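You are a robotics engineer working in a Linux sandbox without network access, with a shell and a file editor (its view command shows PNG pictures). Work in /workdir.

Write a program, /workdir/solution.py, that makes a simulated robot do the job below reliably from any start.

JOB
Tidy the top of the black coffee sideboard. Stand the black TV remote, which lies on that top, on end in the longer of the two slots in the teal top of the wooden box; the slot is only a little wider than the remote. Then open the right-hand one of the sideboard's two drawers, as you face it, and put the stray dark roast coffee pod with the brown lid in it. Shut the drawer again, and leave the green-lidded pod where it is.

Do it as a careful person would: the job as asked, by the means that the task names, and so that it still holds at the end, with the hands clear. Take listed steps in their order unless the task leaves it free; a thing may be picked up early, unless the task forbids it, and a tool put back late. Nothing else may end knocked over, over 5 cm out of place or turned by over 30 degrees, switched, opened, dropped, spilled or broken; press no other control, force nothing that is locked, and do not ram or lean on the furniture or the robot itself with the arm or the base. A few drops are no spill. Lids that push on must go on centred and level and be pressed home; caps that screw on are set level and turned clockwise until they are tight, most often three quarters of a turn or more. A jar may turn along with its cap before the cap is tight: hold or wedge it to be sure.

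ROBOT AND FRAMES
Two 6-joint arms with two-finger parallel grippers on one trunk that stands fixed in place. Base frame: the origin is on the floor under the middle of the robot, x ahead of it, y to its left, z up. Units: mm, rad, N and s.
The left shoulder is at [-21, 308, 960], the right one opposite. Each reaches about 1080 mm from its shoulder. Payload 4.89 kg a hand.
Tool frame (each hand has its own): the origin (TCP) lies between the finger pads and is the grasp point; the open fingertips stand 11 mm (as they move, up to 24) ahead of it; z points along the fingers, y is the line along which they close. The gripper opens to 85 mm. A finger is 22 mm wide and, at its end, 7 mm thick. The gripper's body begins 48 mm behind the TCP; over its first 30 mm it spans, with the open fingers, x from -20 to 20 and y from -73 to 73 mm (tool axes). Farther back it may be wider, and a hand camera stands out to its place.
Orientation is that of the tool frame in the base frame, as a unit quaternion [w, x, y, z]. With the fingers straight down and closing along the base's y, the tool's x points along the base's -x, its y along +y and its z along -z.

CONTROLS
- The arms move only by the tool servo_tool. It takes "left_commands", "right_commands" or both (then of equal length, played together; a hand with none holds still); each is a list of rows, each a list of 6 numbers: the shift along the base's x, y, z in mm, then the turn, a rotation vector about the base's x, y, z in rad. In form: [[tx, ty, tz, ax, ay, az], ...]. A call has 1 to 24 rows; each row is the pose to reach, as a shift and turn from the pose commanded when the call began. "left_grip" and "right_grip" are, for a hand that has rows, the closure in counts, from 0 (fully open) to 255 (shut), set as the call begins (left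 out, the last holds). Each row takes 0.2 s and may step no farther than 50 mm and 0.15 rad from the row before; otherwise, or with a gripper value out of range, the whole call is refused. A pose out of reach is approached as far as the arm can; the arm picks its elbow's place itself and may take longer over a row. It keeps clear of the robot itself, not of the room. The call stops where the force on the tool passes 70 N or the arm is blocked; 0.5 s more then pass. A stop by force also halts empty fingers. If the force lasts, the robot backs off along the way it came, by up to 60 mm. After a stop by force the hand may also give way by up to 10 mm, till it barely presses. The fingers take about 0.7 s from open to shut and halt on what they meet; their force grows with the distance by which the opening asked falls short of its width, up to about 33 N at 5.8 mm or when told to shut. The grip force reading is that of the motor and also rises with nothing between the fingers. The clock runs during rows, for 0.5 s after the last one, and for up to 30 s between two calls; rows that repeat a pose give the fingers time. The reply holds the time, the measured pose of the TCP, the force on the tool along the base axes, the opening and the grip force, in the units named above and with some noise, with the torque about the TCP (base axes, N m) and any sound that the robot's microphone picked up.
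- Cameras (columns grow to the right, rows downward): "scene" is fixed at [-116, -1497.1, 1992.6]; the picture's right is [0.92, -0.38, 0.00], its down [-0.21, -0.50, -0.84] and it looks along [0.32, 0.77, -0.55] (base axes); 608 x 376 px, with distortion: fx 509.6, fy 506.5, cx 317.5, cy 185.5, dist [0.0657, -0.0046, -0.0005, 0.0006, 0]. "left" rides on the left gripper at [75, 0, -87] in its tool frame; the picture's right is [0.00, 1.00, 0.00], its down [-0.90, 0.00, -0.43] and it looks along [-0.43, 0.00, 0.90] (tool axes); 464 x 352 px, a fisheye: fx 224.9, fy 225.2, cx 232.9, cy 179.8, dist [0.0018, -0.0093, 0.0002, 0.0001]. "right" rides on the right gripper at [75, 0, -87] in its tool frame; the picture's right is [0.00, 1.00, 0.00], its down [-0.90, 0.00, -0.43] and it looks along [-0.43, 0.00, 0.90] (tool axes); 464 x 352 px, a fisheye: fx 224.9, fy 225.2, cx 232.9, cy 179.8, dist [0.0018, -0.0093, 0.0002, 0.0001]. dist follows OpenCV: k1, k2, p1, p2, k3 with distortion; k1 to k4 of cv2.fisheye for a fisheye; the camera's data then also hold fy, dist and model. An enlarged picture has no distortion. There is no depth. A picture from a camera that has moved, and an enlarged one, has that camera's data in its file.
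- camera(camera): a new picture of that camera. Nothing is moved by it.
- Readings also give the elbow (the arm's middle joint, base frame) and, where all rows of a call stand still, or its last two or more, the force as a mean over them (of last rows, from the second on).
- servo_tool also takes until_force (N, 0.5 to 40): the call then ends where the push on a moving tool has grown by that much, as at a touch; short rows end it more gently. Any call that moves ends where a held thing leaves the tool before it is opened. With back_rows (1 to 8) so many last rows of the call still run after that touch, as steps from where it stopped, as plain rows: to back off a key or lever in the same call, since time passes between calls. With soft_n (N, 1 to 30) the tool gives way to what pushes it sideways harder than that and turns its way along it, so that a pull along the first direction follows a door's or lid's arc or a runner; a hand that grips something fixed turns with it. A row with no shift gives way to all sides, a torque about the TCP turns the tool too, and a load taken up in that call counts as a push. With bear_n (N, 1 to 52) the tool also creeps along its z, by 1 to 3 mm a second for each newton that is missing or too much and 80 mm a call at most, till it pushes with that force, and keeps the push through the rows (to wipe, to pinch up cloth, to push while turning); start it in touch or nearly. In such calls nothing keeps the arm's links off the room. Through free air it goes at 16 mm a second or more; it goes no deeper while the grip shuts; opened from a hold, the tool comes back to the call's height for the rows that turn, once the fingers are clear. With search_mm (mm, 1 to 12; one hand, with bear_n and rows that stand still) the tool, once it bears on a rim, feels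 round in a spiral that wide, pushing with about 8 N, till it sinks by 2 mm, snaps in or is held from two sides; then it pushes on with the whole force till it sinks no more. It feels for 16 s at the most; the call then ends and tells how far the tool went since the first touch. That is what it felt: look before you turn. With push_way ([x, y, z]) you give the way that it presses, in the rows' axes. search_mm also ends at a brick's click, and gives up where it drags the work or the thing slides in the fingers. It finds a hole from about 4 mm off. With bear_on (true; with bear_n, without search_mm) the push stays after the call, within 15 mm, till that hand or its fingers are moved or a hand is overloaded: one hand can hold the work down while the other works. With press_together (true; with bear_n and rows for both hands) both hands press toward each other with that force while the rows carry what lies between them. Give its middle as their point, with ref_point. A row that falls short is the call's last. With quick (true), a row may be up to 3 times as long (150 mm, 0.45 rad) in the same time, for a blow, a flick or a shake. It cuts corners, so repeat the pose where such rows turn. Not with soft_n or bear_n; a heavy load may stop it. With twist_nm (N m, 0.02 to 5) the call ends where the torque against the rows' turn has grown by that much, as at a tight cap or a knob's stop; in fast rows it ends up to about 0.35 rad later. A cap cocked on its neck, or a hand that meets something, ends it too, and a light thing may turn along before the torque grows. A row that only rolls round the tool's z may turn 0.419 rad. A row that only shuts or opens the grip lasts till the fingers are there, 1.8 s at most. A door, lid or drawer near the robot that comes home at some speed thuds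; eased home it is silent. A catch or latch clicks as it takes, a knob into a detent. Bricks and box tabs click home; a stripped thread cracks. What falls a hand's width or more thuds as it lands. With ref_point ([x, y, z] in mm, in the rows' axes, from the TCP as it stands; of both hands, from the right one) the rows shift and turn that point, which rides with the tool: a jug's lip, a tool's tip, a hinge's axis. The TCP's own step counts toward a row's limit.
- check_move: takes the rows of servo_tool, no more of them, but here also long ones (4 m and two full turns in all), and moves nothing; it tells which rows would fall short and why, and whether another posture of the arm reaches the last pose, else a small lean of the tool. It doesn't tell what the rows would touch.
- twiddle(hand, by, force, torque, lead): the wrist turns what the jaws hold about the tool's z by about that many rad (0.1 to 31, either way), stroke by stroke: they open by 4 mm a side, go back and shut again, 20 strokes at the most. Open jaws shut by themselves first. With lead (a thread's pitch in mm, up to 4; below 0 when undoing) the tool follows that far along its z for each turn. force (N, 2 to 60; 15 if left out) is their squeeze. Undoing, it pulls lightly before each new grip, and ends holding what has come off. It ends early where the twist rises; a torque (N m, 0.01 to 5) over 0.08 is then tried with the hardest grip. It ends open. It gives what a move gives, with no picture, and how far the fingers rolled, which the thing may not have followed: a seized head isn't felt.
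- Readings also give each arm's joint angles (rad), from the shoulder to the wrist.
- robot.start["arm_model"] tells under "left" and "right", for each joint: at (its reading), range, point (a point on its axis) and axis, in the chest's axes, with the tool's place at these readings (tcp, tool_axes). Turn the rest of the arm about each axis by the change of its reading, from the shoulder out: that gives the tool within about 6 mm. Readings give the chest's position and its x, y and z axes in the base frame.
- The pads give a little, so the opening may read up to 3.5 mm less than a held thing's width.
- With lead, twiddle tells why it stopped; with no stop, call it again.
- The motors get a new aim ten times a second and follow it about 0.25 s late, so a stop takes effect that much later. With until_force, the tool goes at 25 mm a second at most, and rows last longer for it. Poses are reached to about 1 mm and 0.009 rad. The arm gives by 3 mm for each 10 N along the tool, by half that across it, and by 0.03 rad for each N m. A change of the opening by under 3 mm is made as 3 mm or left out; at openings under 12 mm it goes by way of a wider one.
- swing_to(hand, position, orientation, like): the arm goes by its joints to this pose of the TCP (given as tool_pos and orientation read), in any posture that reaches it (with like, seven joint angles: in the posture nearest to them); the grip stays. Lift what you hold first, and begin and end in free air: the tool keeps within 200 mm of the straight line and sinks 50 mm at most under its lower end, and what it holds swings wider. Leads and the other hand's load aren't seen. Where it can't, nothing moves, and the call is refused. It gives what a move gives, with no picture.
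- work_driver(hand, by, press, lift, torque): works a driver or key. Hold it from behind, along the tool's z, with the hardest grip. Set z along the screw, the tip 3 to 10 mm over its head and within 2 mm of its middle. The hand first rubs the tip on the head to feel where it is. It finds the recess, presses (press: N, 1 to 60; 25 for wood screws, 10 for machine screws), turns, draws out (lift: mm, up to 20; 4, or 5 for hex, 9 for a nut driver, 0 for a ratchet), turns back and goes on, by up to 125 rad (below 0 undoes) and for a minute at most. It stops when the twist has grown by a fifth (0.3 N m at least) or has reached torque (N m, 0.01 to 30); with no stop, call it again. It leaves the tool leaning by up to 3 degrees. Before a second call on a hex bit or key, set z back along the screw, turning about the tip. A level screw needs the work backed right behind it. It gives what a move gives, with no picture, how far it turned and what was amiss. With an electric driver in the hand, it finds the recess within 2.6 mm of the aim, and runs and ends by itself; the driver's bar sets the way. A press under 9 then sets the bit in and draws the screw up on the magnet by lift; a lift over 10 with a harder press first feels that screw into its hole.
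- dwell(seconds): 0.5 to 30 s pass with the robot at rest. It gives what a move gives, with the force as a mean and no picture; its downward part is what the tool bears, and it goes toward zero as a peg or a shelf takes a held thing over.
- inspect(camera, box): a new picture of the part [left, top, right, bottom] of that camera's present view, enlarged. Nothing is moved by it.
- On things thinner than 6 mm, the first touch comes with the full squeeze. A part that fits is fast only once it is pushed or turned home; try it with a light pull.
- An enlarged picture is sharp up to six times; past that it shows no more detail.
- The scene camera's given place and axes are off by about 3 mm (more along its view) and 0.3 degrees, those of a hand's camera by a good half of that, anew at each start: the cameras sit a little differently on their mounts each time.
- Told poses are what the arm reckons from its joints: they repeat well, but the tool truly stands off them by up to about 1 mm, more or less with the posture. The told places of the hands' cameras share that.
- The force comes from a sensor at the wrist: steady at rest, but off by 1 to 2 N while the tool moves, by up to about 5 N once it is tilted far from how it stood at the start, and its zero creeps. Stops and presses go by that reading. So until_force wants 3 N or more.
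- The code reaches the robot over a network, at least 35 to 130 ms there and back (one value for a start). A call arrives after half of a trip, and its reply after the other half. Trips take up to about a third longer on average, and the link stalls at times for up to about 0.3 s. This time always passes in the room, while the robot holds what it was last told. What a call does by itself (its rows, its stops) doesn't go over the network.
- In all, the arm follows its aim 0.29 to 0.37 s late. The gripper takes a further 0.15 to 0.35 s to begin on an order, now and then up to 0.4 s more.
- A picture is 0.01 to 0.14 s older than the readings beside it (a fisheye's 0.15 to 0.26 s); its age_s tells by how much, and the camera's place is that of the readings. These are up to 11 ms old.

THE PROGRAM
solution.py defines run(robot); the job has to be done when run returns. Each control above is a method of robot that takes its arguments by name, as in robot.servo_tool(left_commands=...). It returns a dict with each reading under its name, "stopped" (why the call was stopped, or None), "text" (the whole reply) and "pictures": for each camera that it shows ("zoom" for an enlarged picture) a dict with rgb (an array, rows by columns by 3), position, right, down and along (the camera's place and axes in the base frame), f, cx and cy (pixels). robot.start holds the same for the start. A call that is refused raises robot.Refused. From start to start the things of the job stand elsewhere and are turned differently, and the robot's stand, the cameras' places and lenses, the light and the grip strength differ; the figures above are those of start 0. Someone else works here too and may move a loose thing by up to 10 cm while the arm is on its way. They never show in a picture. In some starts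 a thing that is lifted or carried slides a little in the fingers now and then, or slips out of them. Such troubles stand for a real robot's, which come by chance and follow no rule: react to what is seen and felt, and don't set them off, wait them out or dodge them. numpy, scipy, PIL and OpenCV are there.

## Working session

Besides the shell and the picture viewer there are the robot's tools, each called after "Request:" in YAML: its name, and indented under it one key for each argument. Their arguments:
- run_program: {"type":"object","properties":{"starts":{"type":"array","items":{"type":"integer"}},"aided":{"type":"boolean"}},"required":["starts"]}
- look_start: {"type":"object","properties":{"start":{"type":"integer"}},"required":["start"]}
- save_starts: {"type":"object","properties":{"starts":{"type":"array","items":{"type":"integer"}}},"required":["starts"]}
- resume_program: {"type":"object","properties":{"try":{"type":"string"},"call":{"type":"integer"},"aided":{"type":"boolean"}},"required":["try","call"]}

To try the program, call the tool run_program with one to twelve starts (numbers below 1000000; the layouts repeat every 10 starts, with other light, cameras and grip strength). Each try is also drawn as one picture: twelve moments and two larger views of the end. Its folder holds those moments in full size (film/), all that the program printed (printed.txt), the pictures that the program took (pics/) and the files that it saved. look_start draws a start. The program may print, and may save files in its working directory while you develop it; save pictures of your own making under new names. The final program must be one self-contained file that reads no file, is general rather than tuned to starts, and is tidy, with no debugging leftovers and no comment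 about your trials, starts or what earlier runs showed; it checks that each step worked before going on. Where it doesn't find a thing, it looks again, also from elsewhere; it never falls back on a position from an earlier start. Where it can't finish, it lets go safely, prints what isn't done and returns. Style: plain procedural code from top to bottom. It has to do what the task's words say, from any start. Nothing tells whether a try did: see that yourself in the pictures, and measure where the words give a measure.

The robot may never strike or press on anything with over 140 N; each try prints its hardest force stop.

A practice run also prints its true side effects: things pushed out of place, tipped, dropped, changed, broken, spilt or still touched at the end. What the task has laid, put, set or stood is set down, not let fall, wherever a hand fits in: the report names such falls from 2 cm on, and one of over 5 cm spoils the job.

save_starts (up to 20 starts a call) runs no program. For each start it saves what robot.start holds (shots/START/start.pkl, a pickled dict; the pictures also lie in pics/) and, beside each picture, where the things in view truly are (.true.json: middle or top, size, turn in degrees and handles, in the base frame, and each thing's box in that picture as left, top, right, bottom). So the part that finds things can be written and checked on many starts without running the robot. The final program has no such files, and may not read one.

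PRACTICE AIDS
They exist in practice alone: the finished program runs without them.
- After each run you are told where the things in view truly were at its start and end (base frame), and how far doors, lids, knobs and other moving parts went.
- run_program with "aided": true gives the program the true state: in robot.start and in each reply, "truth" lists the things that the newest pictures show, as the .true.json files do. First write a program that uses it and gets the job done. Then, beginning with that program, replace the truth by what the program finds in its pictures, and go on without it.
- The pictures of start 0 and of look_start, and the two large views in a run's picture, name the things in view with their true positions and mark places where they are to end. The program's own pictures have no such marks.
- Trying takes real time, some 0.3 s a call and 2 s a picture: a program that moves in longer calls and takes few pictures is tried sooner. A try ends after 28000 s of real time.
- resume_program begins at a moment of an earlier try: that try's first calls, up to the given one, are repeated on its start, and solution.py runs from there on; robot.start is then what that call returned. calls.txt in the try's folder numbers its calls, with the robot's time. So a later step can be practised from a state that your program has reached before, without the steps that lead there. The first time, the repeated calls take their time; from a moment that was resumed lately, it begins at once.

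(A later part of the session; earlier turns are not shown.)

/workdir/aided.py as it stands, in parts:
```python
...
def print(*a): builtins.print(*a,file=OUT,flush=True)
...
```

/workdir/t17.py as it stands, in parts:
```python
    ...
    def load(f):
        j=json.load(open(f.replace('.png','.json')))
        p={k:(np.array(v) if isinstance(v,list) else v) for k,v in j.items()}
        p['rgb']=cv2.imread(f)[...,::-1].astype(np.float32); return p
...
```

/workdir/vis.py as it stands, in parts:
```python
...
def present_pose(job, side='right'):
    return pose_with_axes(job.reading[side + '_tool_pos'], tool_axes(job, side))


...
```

```bash
cd /workdir && cat src/c_vision.py
```

```text
# ---------------------------------------------------------------- pictures

def camera_axes(picture):
    return np.array([picture['right'], picture['down'], picture['along']])


def fisheye_stretch(picture, off_axis):
    return 1 + sum(k * off_axis ** (2 * n + 2) for n, k in enumerate(picture['dist']))


def rays(picture, pixels):
    """Unit directions in the base frame through pixels of a hand camera's picture."""
    flat = (np.reshape(pixels, (-1, 2)) - [picture['cx'], picture['cy']]) / [picture['f'], picture['fy']]
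    radius = np.maximum(norm(flat, axis=1), 1e-9)
    off_axis = radius
    for _ in range(5):
        off_axis = radius / fisheye_stretch(picture, off_axis)
    return np.c_[flat * (np.sin(off_axis) / radius)[:, None], np.cos(off_axis)] @ camera_axes(picture)


def project(picture, points):
    """Pixels at which points of the base frame show."""
    local = (points - picture['position']) @ camera_axes(picture).T
    radius = np.maximum(norm(local[..., :2], axis=-1), 1e-9)
    off_axis = np.arctan2(radius, local[..., 2])
    flat = local[..., :2] * (off_axis * fisheye_stretch(picture, off_axis) / radius)[..., None]
    return flat * [picture['f'], picture['fy']] + [picture['cx'], picture['cy']]


def on_level(picture, pixels, height):
    """Points where the pixels' rays meet a level plane."""
    ways = rays(picture, pixels)
    return picture['position'] + ways * (height - picture['position'][2]) / np.minimum(ways[:, 2:], -0.02)


def level_view(picture, area, above=0):
    """The plane at some height over a level area, at 1 mm a pixel: its colours and its points."""
    inward, left = np.mgrid[-area.half[0]:area.half[0], -area.half[1]:area.half[1]]
    points = area.place + np.dstack([inward, left, 0 * left + above]) @ turn(area.yaw).T
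    where = project(picture, points).astype(np.float32)
    return cv2.remap(picture['rgb'], where, None, cv2.INTER_LINEAR), points


def covered_by(corners, area, eye):
    """The pixels, in a level view of the area, that a solid with these corners hides from the eye."""
    ways = corners - eye
    points = eye + ways * (area.place[2] - eye[2]) / ways[:, 2:]
    outline = cv2.convexHull(np.rint(16 * (seen_from(area, points) + area.half)[:, 1::-1]).astype(np.int32))
    return cv2.fillConvexPoly(np.zeros(np.ceil(2 * area.half[:2]).astype(int), np.uint8), outline, 1, shift=4) > 0


def channels(rgb):
    return cv2.split(cv2.GaussianBlur(rgb.astype(np.float32), (0, 0), 0.7))


def disc(size):
    size = int(size) // 2 * 2 + 1
    return cv2.getStructuringElement(cv2.MORPH_ELLIPSE, (size, size))


def morph(image, operation, size):
    return cv2.morphologyEx(image.astype(np.float32), operation, disc(size))


def mean_under(image, stencil):
    """For each pixel, the image's mean under the stencil that is centred there."""
    return cv2.filter2D(image.astype(np.float32), -1, stencil / stencil.sum(), borderType=cv2.BORDER_CONSTANT)


def outlines(mask, least_area):
    """Outer outlines of a mask's patches, largest first."""
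    found = cv2.findContours(mask.astype(np.uint8), cv2.RETR_EXTERNAL, cv2.CHAIN_APPROX_NONE)[0]
    return sorted((c for c in found if cv2.contourArea(c) >= least_area), key=cv2.contourArea, reverse=True)


def filled(outline, shape):
    return cv2.drawContours(np.zeros(shape[:2], np.uint8), [outline], -1, 1, -1) > 0


def diameter(outline):
    return 2 * cv2.minEnclosingCircle(outline)[1] + 1


def roundness(outline):
    return cv2.contourArea(outline) / (np.pi / 4 * (diameter(outline) - 1) ** 2)


def centre_of(weights):
    sums = cv2.moments(weights.astype(np.float32))
    return np.array([sums['m10'], sums['m01']]) / max(sums['m00'], 1e-9)


def rectangle(points):
    """Middle, length, width and yaw of the smallest level rectangle round the points."""
    (x, y), (first, second), yaw = cv2.minAreaRect(points[:, :2].astype(np.float32))
    if first < second:
        first, second, yaw = second, first, yaw + 90
    return np.array([x, y, points[0, 2]]), first, second, yaw


# ---------------------------------------------------------------- finding things in a picture

def teal(rgb):
    red, green, blue = channels(rgb)
    return (green - red > 0.25 * green) & (blue > 0.7 * green) & (blue < 1.2 * green) & (green > 60)


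def see_box(picture):
    """The box's top, with the yaw across it: its longer slot, its colour and where on it the teal shows."""
    mask = teal(picture['rgb'])
    eye = picture['position']
    for outline in outlines(mask, 600):
        length = rectangle(on_level(picture, outline, eye[2] - 100))[1]
        height = eye[2] - 100 * (BOX_LENGTH + 2 * COLOUR_BLEED) / length
        middle, _, width, yaw = rectangle(on_level(picture, outline, height))
        slots = [rectangle(on_level(picture, hole, height))
                 for hole in outlines(filled(outline, mask.shape) & ~mask, 40)[:2]]
        if abs(width - BOX_WIDTH) < 12 and len(slots) == 2:
            box = SimpleNamespace(place=middle, yaw=yaw % 180 - 90, half=np.array([BOX_WIDTH, BOX_LENGTH, 8]) / 2 - 4)
            place, length, width, _ = max(slots, key=lambda slot: slot[1])
            box.slot = SimpleNamespace(place=place, yaw=box.yaw, half=np.array([width, length, 0]) / 2 + COLOUR_BLEED)
            box.colour = np.median(picture['rgb'][filled(outline, mask.shape) & mask], axis=0)
            box.bare = morph(teal(level_view(picture, box)[0]), cv2.MORPH_ERODE, 7) > 0
            return box
    return None


def see_box_again(picture, box):
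    """A known box where it stands now, by the outline of its top alone, which may be partly hidden."""
    for outline in outlines(teal(picture['rgb']), 600):
        middle, length, width, yaw = rectangle(on_level(picture, outline, box.place[2]))
        if abs(length - BOX_LENGTH) < 10 and abs(width - BOX_WIDTH) < 10:
            now = SimpleNamespace(place=middle, yaw=yaw % 180 - 90, half=box.half, bare=box.bare)
            now.slot = SimpleNamespace(place=beside(now, *seen_from(box, box.slot.place)), yaw=now.yaw,
                                       half=box.slot.half)
            return now
    return None


def white_marks(whiteness, key_size):
    """Centre and size of each bright mark on a dark ground that is no larger than a key."""
    bright = morph(whiteness, cv2.MORPH_TOPHAT, 1.3 * key_size)
    peak = morph(bright, cv2.MORPH_DILATE, key_size)
    marks = []
    for outline in outlines((bright > 0.5 * peak) & (peak > 60), 0.03 * key_size ** 2):
        near = morph(filled(outline, bright.shape), cv2.MORPH_DILATE, 3)
        marks.append((centre_of(near * np.maximum(bright - 0.25 * peak, 0)), diameter(outline)))
    return marks


def red_patches(picture):
    red, green, blue = channels(picture['rgb'])
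    reddish = (red - green > np.maximum(25, 0.3 * red)) & (abs(green - blue) < 0.3 * (red - green))
    return outlines(morph(reddish, cv2.MORPH_CLOSE, 5), 20)[:8]


def see_power_key(picture, edge):
    """Whether the red key shows on a remote that rests on its side."""
    return any(norm(on_level(picture, outline, edge.place[2] - REMOTE_WIDTH / 2).mean(axis=0) - edge.place) < 80
               for outline in red_patches(picture))


def see_remote(picture, facing=UP):
    """The remote's middle and its axis toward the red power key, from the marks on its three keys."""
    red, green, blue = channels(picture['rgb'])
    whiteness = np.minimum(green, blue)
    span = POWER_ALONG - MINUS_ALONG
    shares = np.array([PLUS_ALONG - MINUS_ALONG, POWER_ALONG - PLUS_ALONG]) / span
    best, least_misfit = None, 1.0
    for outline in red_patches(picture):
        hull = cv2.convexHull(outline)
        size = diameter(hull)
        if size > 70 or roundness(hull) < 0.35:
            continue
        key = morph(filled(hull, red.shape), cv2.MORPH_ERODE, 0.15 * size) > 0
        ground, lettering = np.percentile(whiteness[key], [20, 98])
        power = centre_of(key * np.maximum(whiteness - (0.7 * ground + 0.3 * lettering), 0))
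        marks = [mark for mark in white_marks(whiteness, size) if size < norm(mark[0] - power) < 7 * size]
        for (plus, plus_size), (minus, minus_size) in permutations(marks, 2):
            # Three points on a line at known spacings fix that line in space.
            ways = rays(picture, [power, plus, minus])
            mix = np.linalg.lstsq(ways[::2].T, ways[1], rcond=None)[0]
            if mix.min() <= 0:
                continue
            ends = ways[::2] * (mix / shares)[:, None]
            points = np.array([ends[0], ways[1], ends[1]]) * span / norm(ends[0] - ends[1])
            bend = norm(shares @ points[::2] - points[1])
            sizes = norm(points, axis=1) * [size, plus_size, minus_size] / picture['f']
            misfit = norm([bend / 2, *np.log(sizes / [POWER_KEY_SIZE, MARK_SIZE, MARK_SIZE]) / [0.25, 0.4, 0.4]])
            axis = unit(points[0] - points[2])
            if misfit < least_misfit and abs(axis @ facing) < 0.9:
                face = unit(facing - (facing @ axis) * axis)
                middle = picture['position'] + points[1] - PLUS_ALONG * axis - MARK_ABOVE * face
                best, least_misfit = SimpleNamespace(place=middle, axis=axis), misfit
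    return best


def see_dark_bar(picture, area, above, width):
    """The middle and axis of a plain, dark bar of the remote's length, at some height over a level area."""
    rgb, points = level_view(picture, area, above)
    red, green, blue = channels(rgb)
    down, across = np.gradient(cv2.GaussianBlur(np.log(green + blue + 20), (0, 0), 1.2))
    edges = (down + 1j * across) ** 2  # squared, so that it doesn't matter which side is the brighter
    edges /= np.abs(edges) + 0.025 ** 2
    unlike = np.maximum(np.abs(edges), (green > 110) | (red + green + blue == 0))
    grid = np.dstack(np.mgrid[-95:96, -95:96])
    best, best_score = None, 0.25
    for yaw in range(0, 180, 3):
        along, aside = np.moveaxis(grid @ turn(yaw)[:2, :2], -1, 0)
        crosswise = (edges * np.exp(-2j * np.radians(yaw))).real
        sides = [mean_under(-crosswise, (abs(aside - side * width / 2) < 2) & (abs(along) < 80)) for side in (-1, 1)]
        ends = mean_under(crosswise, (abs(abs(along) - REMOTE_LENGTH / 2) < 2) & (abs(aside) < width / 2 - 3))
        inside = mean_under(unlike, (abs(along) < 78) & (abs(aside) < max(width / 2 - 8, 1)))
        score = 0.6 * np.minimum(*sides) + 0.4 * ends - inside
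        if score.max() > best_score:
            best_score = score.max()
            best = SimpleNamespace(place=points[score == best_score][0], axis=turn(area.yaw + yaw)[:, 0])
    return best


def see_remote_back(picture, area):
    """The remote when it lies on its keys in a level area."""
    bar = see_dark_bar(picture, area, REMOTE_THICKNESS + 2, REMOTE_WIDTH)
    return bar and SimpleNamespace(place=bar.place - REMOTE_THICKNESS / 2 * UP, axis=bar.axis)


def remote_in_slot(slot, back, sideways, inward, left):
    """The remote on the box's floor at two leans, and off the slot's middle by two shares of its play there.

    Its corners are those of the part that sticks out, drawn in a little for the rounded edges.
    """
    axes = turn(slot.yaw) @ Rotation.from_euler('YX', [back, sideways], degrees=True).as_matrix()
    axis = axes[:, 2]
    square = np.array(list(product((-0.5, 0.5), repeat=2)))
    sections = np.array([square * [REMOTE_THICKNESS - less, REMOTE_WIDTH - less] @ axes[:, :2].T for less in (0, 5.5)])
    crossings = sections - sections[..., 2:] * axis / axis[2]
    play = np.maximum(slot.half + 1 - (crossings[0] @ turn(slot.yaw)).max(axis=0), 2)
    passage = beside(slot, inward * play[0], left * play[1], 0)
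    sunk = (SLOT_DEPTH + sections[0, :, 2].min()) / axis[2]
    corners = passage + np.vstack([crossings[1], sections[1] + (REMOTE_LENGTH - 2 - sunk) * axis])
    return SimpleNamespace(place=passage + (REMOTE_LENGTH / 2 - sunk) * axis, axis=axis, axes=axes,
                           sunk=sunk, lean=angle(norm(axis[:2]), axis[2]), corners=corners)


def see_remote_in_slot(pictures, boxes):
    """The remote when it sticks out of the slot, fitted to the teal that it hides in several pictures of the box."""
    hidden = [box.bare & ~teal(level_view(picture, box)[0]) for picture, box in zip(pictures, boxes)]
    utmost = np.array([WEDGED_BACK, WEDGED_SIDEWAYS, 1, -1])

    def misfit(shares):
        remotes = [remote_in_slot(box.slot, *shares * utmost) for box in boxes]
        return sum(np.sum((covered_by(remote.corners, box, picture['position']) & box.bare) != seen)
                   for remote, box, picture, seen in zip(remotes, boxes, pictures, hidden))

    shares = min((np.r_[leans, np.sign(leans)] for leans in product(np.arange(-7, 8) / 7, repeat=2)), key=misfit)
    for spread in (1, 0.4):
        simplex = shares - spread * np.eye(5, 4) * np.copysign([0.14, 0.14, 1, 1], shares)
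        shares = minimize(misfit, shares, method='Nelder-Mead', bounds=[(-1, 1)] * 4,
                          options={'initial_simplex': simplex, 'xatol': 0.01}).x
    return remote_in_slot(boxes[-1].slot, *shares * utmost) if misfit(shares) < 0.5 * np.sum(hidden) - 50 else None


def ruddiness(red, green, blue):
    """About 0.35 for wood and brass, 0.5 for brown and orange, whatever the brightness."""
    return (red - green) / np.maximum(red - blue, 1)


def see_knobs(picture, height):
    """The places of round brass things of a knob's size on a dark ground, at the knobs' height."""
    red, green, blue = channels(picture['rgb'])
    brass = (red > 45) & (green > 0.5 * red) & (green < 1.02 * red) & (blue < 0.65 * red)
    knobs = []
    for outline in outlines(morph(brass, cv2.MORPH_OPEN, 3), 30):
        hull = cv2.convexHull(outline)
        inside = filled(hull, red.shape)
        place = on_level(picture, centre_of(inside), height)[0]
        size = diameter(hull) * norm(place - picture['position']) / picture['f']
        if 0.7 < size / KNOB_SIZE < 1.7 and roundness(hull) > 0.4:
            around = (morph(inside, cv2.MORPH_DILATE, 0.7 * diameter(hull)) > 0) & ~inside
            if (np.median(red[around]) < 0.5 * np.median(red[inside])
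                    and np.median(ruddiness(red, green, blue)[inside]) < 0.47):
                knobs.append(place)
    return knobs


def see_drawers(picture, height):
    """The right-hand one of the pair of knobs, and the yaw into the sideboard."""
    for right, left in permutations(see_knobs(picture, height), 2):
        yaw = angle(right[0] - left[0], left[1] - right[1])
        if abs(norm(left - right) - KNOB_SPACING) < 25 and abs(yaw) < 30:
            return SimpleNamespace(place=right, yaw=yaw)
    return None


def see_knob(picture, front, out):
    """The knob on the right-hand drawer's line of travel that is nearest to where it is expected."""
    knobs = [knob for knob in see_knobs(picture, front.place[2]) if abs(seen_from(front, knob)[1]) < 25]
    return min(knobs, key=lambda knob: abs(seen_from(front, knob)[0] + out), default=None)


def brown(rgb):
    red, green, blue = channels(rgb)
    return (red > 40) & (green > 0.4 * red) & (green < 0.72 * red) & (ruddiness(red, green, blue) > 0.41)


def white(rgb):
    red, green, blue = channels(rgb)
    return (green > 80) & (blue > 0.68 * red) & (red > 0.85 * green)


def pod_at(place, yaw, upright):
    """A pod that stands on the place, or lies on it with its lid toward the yaw; its third axis points to the lid."""
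    axes = attitude(yaw, 180 if upright else 90 + POD_SLOPE)
    middle = place + (POD_HEIGHT / 2 if upright else POD_LYING_HEIGHT) * UP
    return SimpleNamespace(place=place, yaw=yaw, upright=upright, axes=axes, middle=middle,
                           lid=middle + POD_HEIGHT / 2 * axes[:, 2])


def see_upright_pods(picture, area):
    """The pod that stands in a level area, known by its lid: a brown disc with bright lettering."""
    rgb, points = level_view(picture, area, POD_HEIGHT)
    red, _, blue = channels(rgb)
    lid = morph(brown(rgb), cv2.MORPH_CLOSE, 27) > 0
    lettering = lid & (red > 1.15 * morph(red, cv2.MORPH_OPEN, 27)) & (morph(blue, cv2.MORPH_TOPHAT, 27) > 25)
    score = mean_under(lettering, disc(0.7 * POD_SIZE)) * (mean_under(lid, disc(0.85 * POD_SIZE)) > 0.95)
    if score.max() > 0.25:
        middle = points[score == score.max()][0]
        for _ in range(3):
            middle = points[lid & (norm(points - middle, axis=2) < 0.55 * POD_SIZE)].mean(axis=0)
        yield pod_at(middle - POD_HEIGHT * UP, area.yaw, True)


def fit_toppled_pod(picture, place):
    """The pod on its side near the place whose cup and lid best match the white and the brown there."""
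    eye = picture['position']
    area = SimpleNamespace(place=place + POD_LYING_HEIGHT * UP, yaw=0, half=np.array([50, 50, 0]))
    rgb = level_view(picture, area)[0]
    cup_seen, lid_seen = morph(white(rgb), cv2.MORPH_OPEN, 9) > 0, morph(brown(rgb), cv2.MORPH_CLOSE, 9) > 0
    circle = np.array([turn(yaw)[:, 0] for yaw in range(0, 360, 20)])

    def misfit(guess):
        pod = pod_at(place + np.r_[guess[:2], 0], guess[2], False)
        rim, shoulder, foot = (pod.lid + (circle * size / 2 - below * UP) @ pod.axes.T
                               for size, below in ((POD_SIZE - 1, 0), (POD_SIZE - 3, 2), (POD_FOOT, POD_HEIGHT)))
        cup, lid = covered_by(np.vstack([shoulder, foot]), area, eye), covered_by(rim, area, eye)
        if (eye - pod.lid) @ pod.axes[:, 2] < 0:
            lid &= ~cup
        return np.sum((cup & ~lid) != cup_seen) + np.sum(lid & ~lid_seen) - np.sum(lid & lid_seen)

    fits = [minimize(misfit, [0, 0, yaw], method='Nelder-Mead',
                     options={'initial_simplex': [0, 0, yaw] + np.eye(4, 3) * [5, 5, 20], 'xatol': 0.5})
            for yaw in range(0, 360, 45)]
    *shift, yaw = min(fits, key=lambda fit: fit.fun).x
    return pod_at(place + [*shift, 0], yaw, False)


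def see_toppled_pods(picture, area):
    """Pods in a level area whose white cup shows although it is seen from steeply above."""
    rgb, points = level_view(picture, area, POD_LYING_HEIGHT)
    for outline in outlines(morph(white(rgb), cv2.MORPH_OPEN, 21), 800):
        middle = points[filled(outline, rgb.shape)].mean(axis=0)
        if diameter(outline) < 1.5 * POD_SIZE and unit(picture['position'] - middle)[2] > 0.72:
            yield fit_toppled_pod(picture, middle - POD_LYING_HEIGHT * UP)


def see_free_spot(picture, floor):
    """The spot on a wooden floor that leaves the most room round a pod, if that is enough."""
    rgb, points = level_view(picture, floor, POD_HEIGHT)
    red, green, blue = channels(rgb)
    wood = (red > green) & (blue < 0.7 * red) & (ruddiness(red, green, blue) < 0.46)
    free = np.pad(morph(wood, cv2.MORPH_CLOSE, 5), 1).astype(np.uint8)
    room = cv2.distanceTransform(free, cv2.DIST_L2, 5)[1:-1, 1:-1] - POD_SIZE / 2
    inward, left, _ = np.moveaxis(seen_from(floor, points), -1, 0)
    best = np.unravel_index(np.argmax(room - 0.06 * np.abs(left) - 0.1 * inward), room.shape)
    return points[best] - POD_HEIGHT * UP if room[best] > 4 else None
```

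```bash
cd /workdir && ls runs | tail -12 && ls runs/027_start48 && cat src/z_dev.py src/y_poddrop.py && sed -n 95,150p runs/027_start48/calls.txt | cut -c1-220
```

```text
023_start712347
023_start7310
023_start91033
024_start1558
025_start1558
026_start1558
027_start40
027_start41
027_start43
027_start44
027_start45
027_start48
calls.txt
film
film.png
log.pkl
out.txt
pics
printed.txt
solution.py


# ================= development logging
import pickle, sys, traceback, time
_OUT = open('out.txt', 'w')
_LOG = []
_TRUTH = {}
def _say(*a): print(*a, file=_OUT, flush=True)
def _r(v): return np.round(np.array(v, float), 1).tolist()
def look(job):
    job.reading = job.robot.dwell(seconds=0.5)
    r = job.robot.camera(camera='right')
    f = sys._getframe(1); names = []
    while f and len(names) < 3: names.append(f.f_code.co_name); f = f.f_back
    t = r.get('truth'); t = t if isinstance(t, list) else (t or {}).get('things', [])
    _LOG.append(dict(tag='<'.join(names), pic=r['pictures']['right'], truth=t, reading={k: v for k, v in job.reading.items() if k not in ('pictures', 'truth')}))
    keep = {'tv remote': 'R', 'dark roast coffee pod': 'P'}
    _say(f"{job.reading['clock']:.0f} look{len(_LOG)-1}", '<'.join(names), np.round(present_pose(job)).astype(int).tolist(),
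         *[f"{keep[x['name']]}{[int(c) for c in x['centre']]}/{x['yaw']:.0f}/{x['tilt']}" for x in t if x['name'] in keep],
         *[f"D{x['now']:.0f}" for x in t if x['name'] == 'coffee pod drawer'])
    picture = r['pictures']['right']
    return {**picture, 'rgb': np.clip(picture['rgb'] * job.gains, 0, 255).astype(np.float32)}
_servo = servo
def servo(job, goals, step, side='right', **options):
    s = _servo(job, goals, step, side, **options)
    heard = [l for l in job.reading['text'].split('\n') if 'heard' in l]
    if s or heard or options:
        _say(f"{job.reading['clock']:.0f}   servo", sys._getframe(1).f_code.co_name, options, 'off', _r(present_pose(job, side) - goals[-1]), 'F', job.reading['right_force'], 'w', job.reading['right_opening'], (s or '')[:40], heard)
    return s
def _wrap(name, show):
    f = globals()[name]
    def g(*a, **k):
        v = f(*a, **k); _say('     ', name, show(v, *a)); return v
    globals()[name] = g
_wrap('measure_box', lambda v, job, b: (_r(job.box.slot.place), _r(job.box.yaw)))
_wrap('place_sideboard', lambda v, job, fr: (_r(fr.place), _r(fr.yaw)))
_wrap('find_knob', lambda v, job: (_r(v), _r(job.out)))
for _n in ('find_pod_on_top', 'find_pod_in_drawer'): _wrap(_n, lambda v, job: v and (_r(v.middle), v.upright, _r(v.yaw)))
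_wrap('hover_over', lambda v, job, *a: (_r(v[0].place), _r(v[1]), 'clear', _r(clearance(job, [v[1]], ('sideboard', 'pod')))))
_wrap('measure_hold', lambda v, job, h: (_r(v.foot), _r(v.tilt), 'SAME' if v is h else ''))
_wrap('grip', lambda v, job, o: (o, job.reading['right_opening'], job.reading['right_finger_force']))
_wrap('set_down', lambda v, *a: _r(v))
_wrap('find_remote_in_slot', lambda v, *a: v and (_r(v.place), _r(100 * v.axis), _r(v.lean)))
_wrap('find_remote_edge', lambda v, *a: v and (_r(v.place), _r(100 * v.axis)))
_wrap('find_remote_back', lambda v, *a: _r(100 * v))
_attempt = attempt
def attempt(job, step, tries):
    task = step.__name__
    def logged(job):
        _say('STEP', task)
        try: step(job)
        except Exception as e:
            _say('TROUBLE', repr(e)[:150]); print(f"{job.reading['clock']:.0f}", task[:9], str(e)[:45] if 'left the' not in repr(e) else 'slip'); raise
    return _attempt(job, logged, tries)
_run = run
def run(robot):
    try: _run(robot)
    except Exception: _say(traceback.format_exc()); raise
    finally: pickle.dump(_LOG, open('log.pkl', 'wb'))


# ================= practice only: open the fingers on the pod's way to the drawer, to exercise the recovery
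import random
_move = move
_LEFT = [2]
_RNG = []
def move(job, *goals, step=30, side='right'):
    f = sys._getframe(1)
    if f.f_code.co_name == 'carry_pod' and len(goals) == 3 and f.f_locals['pod'].upright and _LEFT[0]:
        if not _RNG: _RNG.append(random.Random(int(job.robot.start['pictures']['right']['rgb'].sum())))
        _LEFT[0] -= 1
        p = path([present_pose(job), *goals], step)
        n = _RNG[0].randint(1, len(p) - 1)
        _move(job, *p[:n], step=step)
        job.asked = 60
        _servo(job, p[n:n + 3], step, right_grip=round(255 * (1 - 60 / 85)))
        _say('STAGE drop at', _r(p[n - 1]))
        raise Trouble('drop at x=%.0f' % p[n - 1][0])
    return _move(job, *goals, step=step, side=side)
95 139.7 s camera
96 140.9 s servo_tool
97 142.0 s dwell
98 142.2 s camera
99 144.2 s servo_tool
100 145.7 s servo_tool
101 151.2 s servo_tool
102 154.6 s servo_tool
103 155.7 s servo_tool
104 159.8 s servo_tool
105 161.1 s servo_tool
106 162.6 s servo_tool
107 164.6 s servo_tool
108 170.1 s servo_tool
109 171.2 s servo_tool
110 172.3 s dwell
111 172.5 s camera
112 173.6 s servo_tool
113 177.9 s servo_tool
114 179.0 s dwell
115 179.1 s camera
116 182.3 s servo_tool
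117 183.4 s dwell
118 183.5 s camera
119 185.7 s servo_tool
120 187.2 s servo_tool
121 192.1 s servo_tool
122 193.8 s dwell
123 199.4 s servo_tool
124 202.0 s servo_tool
125 203.3 s servo_tool
126 205.2 s servo_tool
127 210.6 s servo_tool
128 211.7 s dwell
129 211.8 s camera
130 212.9 s servo_tool
131 215.6 s servo_tool
132 216.7 s dwell
133 216.8 s camera
134 218.5 s dwell
135 219.5 s servo_tool
136 221.4 s servo_tool
137 224.0 s servo_tool
138 225.1 s dwell
139 225.2 s camera
140 226.2 s servo_tool
141 228.9 s servo_tool
142 230.0 s dwell
143 230.1 s camera
144 231.3 s servo_tool
145 232.4 s dwell
146 232.5 s camera
147 233.7 s servo_tool
148 234.8 s dwell
149 234.9 s camera
150 236.6 s dwell
```

```bash
cd /workdir && diff <(sed -n '/the pod$/,/the job$/p' src_bak_023/e_steps.py) /dev/null | cut -c3- ; diff src_bak_023/d_motion.py src/d_motion.py; diff src_bak_023/a_head.py src/a_head.py
```

```text
94d0
# ---------------------------------------------------------------- the pod

def see_pod(job, picture, area):
    """The stray pod in a level area; a toppled one counts only once it has been in the hand."""
    pods = chain(see_upright_pods(picture, area), see_toppled_pods(picture, area) if job.pod_taken else ())
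    solids = job.room['fixtures'] + job.room['box']
    return next((pod for pod in pods if all(distance_to(solid, pod.place + 10 * UP) > 5 for solid in solids)), None)


def see_pod_on_top(job, picture):
    return see_pod(job, picture, block(job.front, (5, -270, KNOB_BELOW_TOP), (444, 330, KNOB_BELOW_TOP)))


def find_pod(job):
    vantages = vantages_beside(job.front, (30, -70, 310, 0, 0), (0, -160, 340, 0, 10), (-40, 60, 320, 0, 10),
                               (200, -100, 360, 0, 0), (330, -140, 340, 0, 0))
    pod = search(job, vantages, partial(see_pod_on_top, job))
    job.room['pod'] = [] if pod is None else [
        block(SimpleNamespace(place=pod.place, yaw=0), (-22, -22, 0), (22, 22, POD_HEIGHT))]
    return pod


def drawer_vantages(job):
    return vantages_beside(job.drawer, (140, 0, 190, 0, 0), (140, -90, 210, 0, 0), (140, 80, 210, 0, 0))


def pod_in_drawer(job):
    floor = block(job.drawer, *DRAWER_FLOOR)
    floor.half += (15, 15, 0)
    return search(job, drawer_vantages(job), lambda picture: see_pod(job, picture, floor)) is not None


def pod_grasps(pod):
    above = POD_HEIGHT + 3 if pod.upright else FINGER_REACH + 12
    return [pose(pod.place + above * UP, yaw, tilt)
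            for yaw, tilt in product(range(-150, 151, 10), (0, -10, 10, -20, 20))]


def pod_placing(job, spot, pod, grasp):
    """The hand's pose with the pod down on the spot, and the room that the hand has there."""
    placings = [pose(spot + grasp[:3] - pod.place, job.front.yaw + yaw, grasp[4]) for yaw in (0, 165)]
    rooms = [clearance(job, path([shifted(hand, 90 * UP), hand], 30), ignoring=('pod',)) for hand in placings]
    return max(zip(placings, rooms), key=lambda pair: min(pair[1], 12) - 0.02 * abs(pair[0][3] - grasp[3]))


def pod_exit(job, grasp):
    """The hand's pose once the pod has been drawn off the top's front edge."""
    return shifted(grasp, turn(job.front.yaw) @ [-55 - seen_from(job.front, grasp[:3])[0], 0, 20])


def rate_pod_grasp(job, spot, pod, grasp):
    """Room for the hand counts first, on the top and in the drawer; then an upright hand and little turning."""
    route = [shifted(grasp, 90 * UP), grasp, shifted(grasp, 20 * UP), pod_exit(job, grasp)]
    taking = clearance(job, path(route, 30), ignoring=('sideboard', 'pod'))
    placing, room = pod_placing(job, spot, pod, grasp)
    return (min(taking, room + 8, 20) - 0.2 * abs(grasp[4])
            - 0.01 * abs(grasp[3]) - 0.02 * abs(placing[3] - grasp[3]))


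def lower_into_drawer(job, placing):
    """Feel the pod down to the drawer's floor, shifting it if it meets something; tells whether it got there."""
    for inward in (0, 8, -8, 16):
        seat = shifted(placing, inward * turn(job.front.yaw)[:, 0])
        move(job, shifted(seat, 110 * UP), step=20)
        if set_down(job, seat) < 18:
            return True
        move(job, shifted(seat, 110 * UP), step=10)
    return False


def stow_pod(job):
    if job.pod_taken and pod_in_drawer(job):
        return
    spot = search(job, drawer_vantages(job), partial(see_free_spot, floor=block(job.drawer, *DRAWER_FLOOR)))
    pod = find_pod(job)
    if pod is None or spot is None:
        raise Trouble('the pod is not to be seen' if pod is None else 'the drawer has no room for it')
    pod, grasp = hover_over(job, pod, partial(see_pod_on_top, job), pod_grasps, partial(rate_pod_grasp, job, spot))
    job.pod_taken, job.room['pod'] = True, []
    width = POD_SIZE if pod.upright else POD_HEIGHT
    close_on(job, grasp, width, width - 7)
    leaving = [shifted(grasp, 20 * UP), pod_exit(job, grasp)]
    move(job, *leaving, step=20)
    if not lower_into_drawer(job, pod_placing(job, spot, pod, grasp)[0]):
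        move(job, *leaving[::-1], step=20)
        set_down(job, grasp)
        release(job)
        raise Trouble('the pod would not go down to the floor of the drawer')
    release(job)
    if not pod_in_drawer(job):
        raise Trouble('the pod does not show in the drawer')


# ---------------------------------------------------------------- the job
93c93
<     if not holding(job) or abs(job.reading['right_opening'] - width) > 8:
---
>     if not holding(job) or abs(job.reading['right_opening'] - width) > 11:
9c9
< from itertools import chain, permutations, product
---
> from itertools import permutations, product
26c26,27
< POD_SIZE, POD_HEIGHT = 49.0, 42.0
---
> POD_SIZE, POD_FOOT, POD_HEIGHT = 49.0, 36.0, 42.0
> POD_SLOPE, POD_LYING_HEIGHT = 10.0, 20.0  # of its axis and its middle, when it lies on its side
44a46,47
> DRAWER_LEVELS = [((37, -182, -44), (135, 182, -44)),  # where a pod can rest: the bare floor,
>                  ((110, -182, -2), (220, 182, -2))]   # and the lids of the rows
51a55
> SLANT = 40.0  # the hand's tilt, one way and then the other, as it stands a toppled pod up
```

```bash
cd /workdir && grep -n -B22 -A8 "Refused" runs/027_start48/out.txt | cut -c1-220
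```

```text
60-STEP stow_pod
61-136 look21 search<find_pod_in_drawer<g [427, -122, 1002, 0, 0, 0] R[625, -263, 1012]/-90/90 P[368, -214, 790]/-89/80 D198
62-      find_pod_in_drawer ([369.8, -216.7, 788.0], False, 351.9)
63-      grip (70.0, 70.0, 0.1)
64-140 look22 hover_over<g<carry_pod [369, -216, 888, 0, -10, 0] R[625, -263, 1012]/-90/90 P[368, -214, 790]/-89/80 D198
65-142 look23 hover_over<g<carry_pod [376, -213, 828, 0, -10, 0] R[625, -263, 1012]/-90/90 P[368, -214, 790]/-89/80 D198
66-      hover_over ([376.1, -216.2, 768.0], [376.1, -216.2, 798.0, 0.0, -10.0, 0.0], 'clear', 3.6)
67-144   servo close_on {'until_force': 8} off [-0.6, 0.3, -0.1, 0.6, -0.1, -0.2] F [0.0, -0.2, 0.2] w 70.0  []
68-      grip (36.0, 47.6, 26.9)
69-156   servo set_down {'until_force': 6} off [-0.3, 0.0, -0.6, -0.2, -0.1, 0.4] F [0.4, -0.6, -0.7] w 47.6  []
70-160   servo set_down {'until_force': 4} off [0.0, -0.1, 15.3, 0.4, -0.0, -0.2] F [0.3, -0.1, -0.5] w 47.6 stopped in row 17 (right hand): the forc []
71-161   servo set_down {'until_force': 4} off [0.0, -0.2, 15.3, 0.4, -0.0, -0.2] F [0.5, 0.1, -0.5] w 47.6 stopped in row 3 (right hand): the force []
72-      set_down 0.3
73-      grip (70.0, 70.7, 0.0)
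74-172 look24 search<find_pod_on_top<g [516, -192, 1121, 0, 0, 0] R[625, -263, 1012]/-90/90 P[548, -152, 939]/160/80 D198
75-      find_pod_on_top ([547.2, -153.9, 937.0], False, 251.1)
76-      grip (70.0, 70.7, 0.0)
77-179 look25 hover_over<g<carry_pod [547, -154, 1037, -75, 0, 0] R[625, -263, 1012]/-90/90 P[548, -152, 939]/160/80 D198
78-183 look26 hover_over<g<carry_pod [545, -153, 977, -75, 0, 0] R[625, -263, 1012]/-90/90 P[548, -152, 939]/160/80 D198
79-      hover_over ([545.2, -154.0, 917.0], [545.2, -154.0, 947.0, -75.0, 0.0, 0.0], 'clear', 2.8)
80-186   servo close_on {'until_force': 8} off [0.3, -0.3, -0.3, 0.1, 0.2, -0.1] F [-0.3, -0.2, 0.8] w 70.7  []
81-      grip (36.0, 57.7, 26.8)
82:TROUBLE Refused('row 1 steps farther than a row can; nothing moved')
83-202   servo let_go_safely {'until_force': 5} off [-0.1, 0.2, 94.8, 0.0, -0.1, 0.0] F [0.0, 0.2, 0.5] w 57.0 stopped in row 10 (right hand): the forc []
84-      grip (70.0, 70.7, 0.1)
85-STEP stow_pod
86-212 look27 search<find_pod_in_drawer<g [426, -122, 1002, 0, 0, 0] R[625, -263, 1012]/-90/90 P[429, -156, 790]/87/80 D198
87-      find_pod_in_drawer ([418.8, -149.4, 830.0], False, 170.7)
88-      grip (70.0, 70.7, 0.2)
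89-217 look28 hover_over<g<carry_pod [418, -149, 930, -60, 0, 0] R[625, -263, 1012]/-90/90 P[429, -156, 790]/87/80 D198
90-TROUBLE Trouble('the thing is no longer where it was seen')
```

View /workdir/runs/027_start48/film.png

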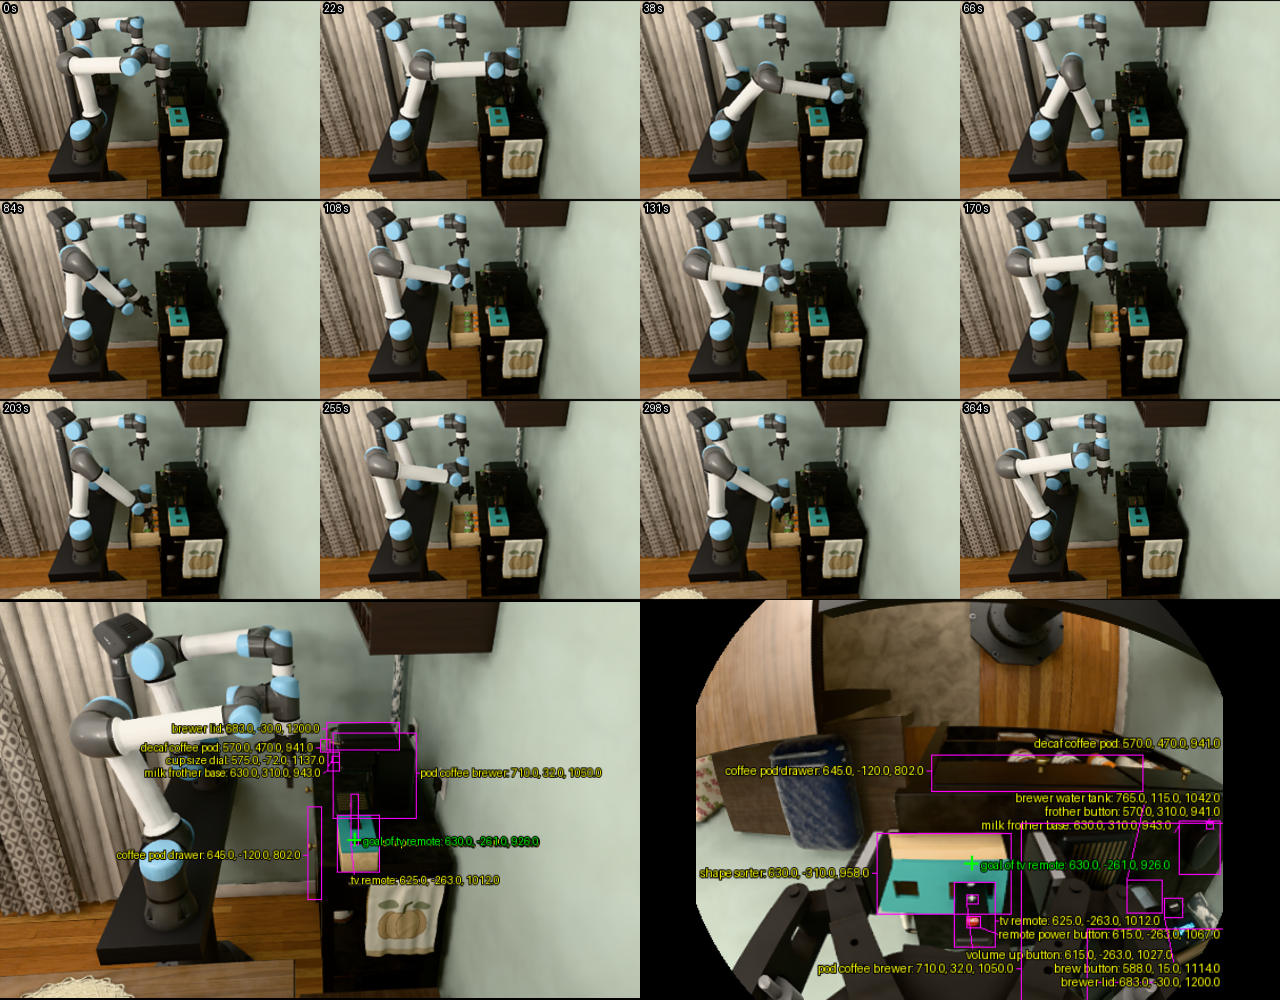

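```bash
cd /workdir && cat > src/y_tmp.py <<'EOF'


def run(robot):
    job = SimpleNamespace(robot=robot, reading=robot.start)
    print(np.round(present_pose(job), 1), robot.start['stopped'], robot.start['text'][:600])
    job.reading = robot.dwell(seconds=1)
    print(np.round(present_pose(job), 1))
EOF
./build.sh src/y_tmp.py && cat build.sh
```

```text
1172 final.py
#!/bin/bash
# build.sh [extra parts]
cd /workdir
cat src/a_head.py src/b_math.py src/c_vision.py src/d_motion.py src/e_steps.py > final.py
cp final.py vis.py
cat final.py "$@" > solution.py
python3 -m py_compile solution.py && wc -l final.py
```

Request:
resume_program:
  try: "027_start48"
  call: 121

```text
start 48: the program ran to its end; ended at 194 s after 1 calls; force stops 0; side effects: pod tipped; pod is still touched; pod was dropped, not set down; dark roast coffee pod was let fall 7 cm into its place; picture: runs/028_start48/film.png
truly, at the start (base frame, mm): tv remote middle [845.0, -256.0, 928.0], turned 60.0 degrees; long sorter hole top [630.0, -261.0, 926.0], turned 90.0 degrees; coffee pod drawer middle [645.0, -120.0, 802.0], slid to 0.0 (shut 0.0, open 288.0); dark roast coffee pod middle [579.0, -150.0, 941.0], turned 95.0 degrees; brew button middle [588.0, 15.0, 1114.0], slid to -0.0 (shut 0.0, open 2.0); cup size dial middle [575.0, -72.0, 1137.0], turned to 0.0 degrees (shut 0.0, open 100.0); brewer lid middle [683.0, -30.0, 1200.0], turned to -0.0 degrees (shut 0.0, open 80.0); shape sorter middle [630.0, -310.0, 958.0], turned 90.0 degrees; pod coffee brewer middle [710.0, 32.0, 1050.0], turned -90.0 degrees; brewer water tank middle [765.0, 115.0, 1042.0], turned -90.0 degrees; frother button middle [570.0, 310.0, 941.0], slid to -0.0 (shut 0.0, open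 2.0)
truly, at the end (base frame, mm): tv remote middle [625.0, -263.0, 1012.0], turned -90.0 degrees; long sorter hole top [630.0, -261.0, 926.0], turned 90.0 degrees; coffee pod drawer middle [447.0, -120.0, 802.0], slid to 198.4 (shut 0.0, open 288.0); dark roast coffee pod middle [433.0, -157.0, 954.0], turned 78.0 degrees; coffee pod drawer inside top [506.0, -120.0, 771.0], turned -90.0 degrees; decaf coffee pod middle [432.0, -191.0, 792.0], turned -86.0 degrees; decaf coffee pod middle [451.0, -117.0, 792.0], turned -90.0 degrees; hazelnut coffee pod middle [497.0, -192.0, 792.0], turned -84.0 degrees; hazelnut coffee pod middle [500.0, -119.0, 792.0], turned -93.0 degrees; decaf coffee pod middle [433.0, -259.0, 792.0], turned -96.0 degrees; decaf coffee pod middle [432.0, -48.0, 792.0], turned -86.0 degrees; hazelnut coffee pod middle [495.0, -47.0, 792.0], turned -92.0 degrees; cup size dial middle [575.0, -72.0, 1137.0], turned to 0.0 degrees (shut 0.0, open 100.0); decaf coffee pod middle [430.0, 22.0, 792.0], turned -89.0 degrees; hazelnut coffee pod middle [495.0, 22.0, 792.0], turned -92.0 degrees; shape sorter middle [630.0, -310.0, 958.0], turned 90.0 degrees
truly, parts that move: coffee pod drawer slides from 0 (shut) to 288 (open) mm: 0 at the start, 0 to 198.4 on the way, 198.4 at the end; brew button slides from 0 (shut) to 2 (open) mm: -0 at the start, -0 to -0 on the way, -0 at the end; cup size dial turns from 0 (shut) to 100 (open) degrees: 0 at the start, 0 to 0 on the way, 0 at the end; brewer lid turns from 0 (shut) to 80 (open) degrees: -0 at the start, -0 to -0 on the way, -0 at the end; frother button slides from 0 (shut) to 2 (open) mm: -0 at the start, -0 to -0 on the way, -0 at the end
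[ 4.304e+02 -1.548e+02  9.619e+02 -1.567e+02 -2.000e-01 -1.000e-01] None clock: 192.1
left_tool_pos: [409.7, 189.9, 1200.1]
left_orientation: [0.0, 0.002, 1.0, 0.0]
left_force: [-0.3, 0.0, -0.3]
left_torque: [0.01, -0.03, 0.0]
left_opening: 85.0
left_finger_force: 0.0
left_joint angles: [0.257, -0.213, 0.0, 1.613, 1.4, 1.571, 0.253]
left_elbow: [-28.9, 435.9, 1374.9]
right_tool_pos: [430.4, -154.8, 961.9]
right_orientation: [-0.001, 0.979, 0.202, 0.002]
right_force: [0.2, -0.3, 0.0]
right_torque: [0.04, 0.04, 0.0]
right_opening: 57.7
right_finger_force: 26.6
right_joint angles: [0.321, -0.031, 0.0, 2.082, 2.056, 1.569, 3.056]
right_elbow: [45.0, -418.1, 1385.0]
rig
[ 4.304e+02 -1.548e+02  9.618e+02 -1.566e+02 -2.000e-01 -1.000e-01]
```

```bash
cd /workdir && cat > t18.py <<'EOF'
import pickle,sys,cv2,numpy as np
L=pickle.load(open(f'runs/{sys.argv[1]}/log.pkl','rb'))
ims=[cv2.cvtColor(np.array(L[int(i)]['pic']['rgb']).astype(np.uint8),cv2.COLOR_RGB2BGR) for i in sys.argv[2:]]
while len(ims)%3: ims.append(ims[0]*0)
cv2.imwrite('pics/tmp18.png',np.vstack([np.hstack(ims[i:i+3]) for i in range(0,len(ims),3)]))
EOF
python3 t18.py 027_start48 21 22 23 24 25 26
```

```text
(no output)
```

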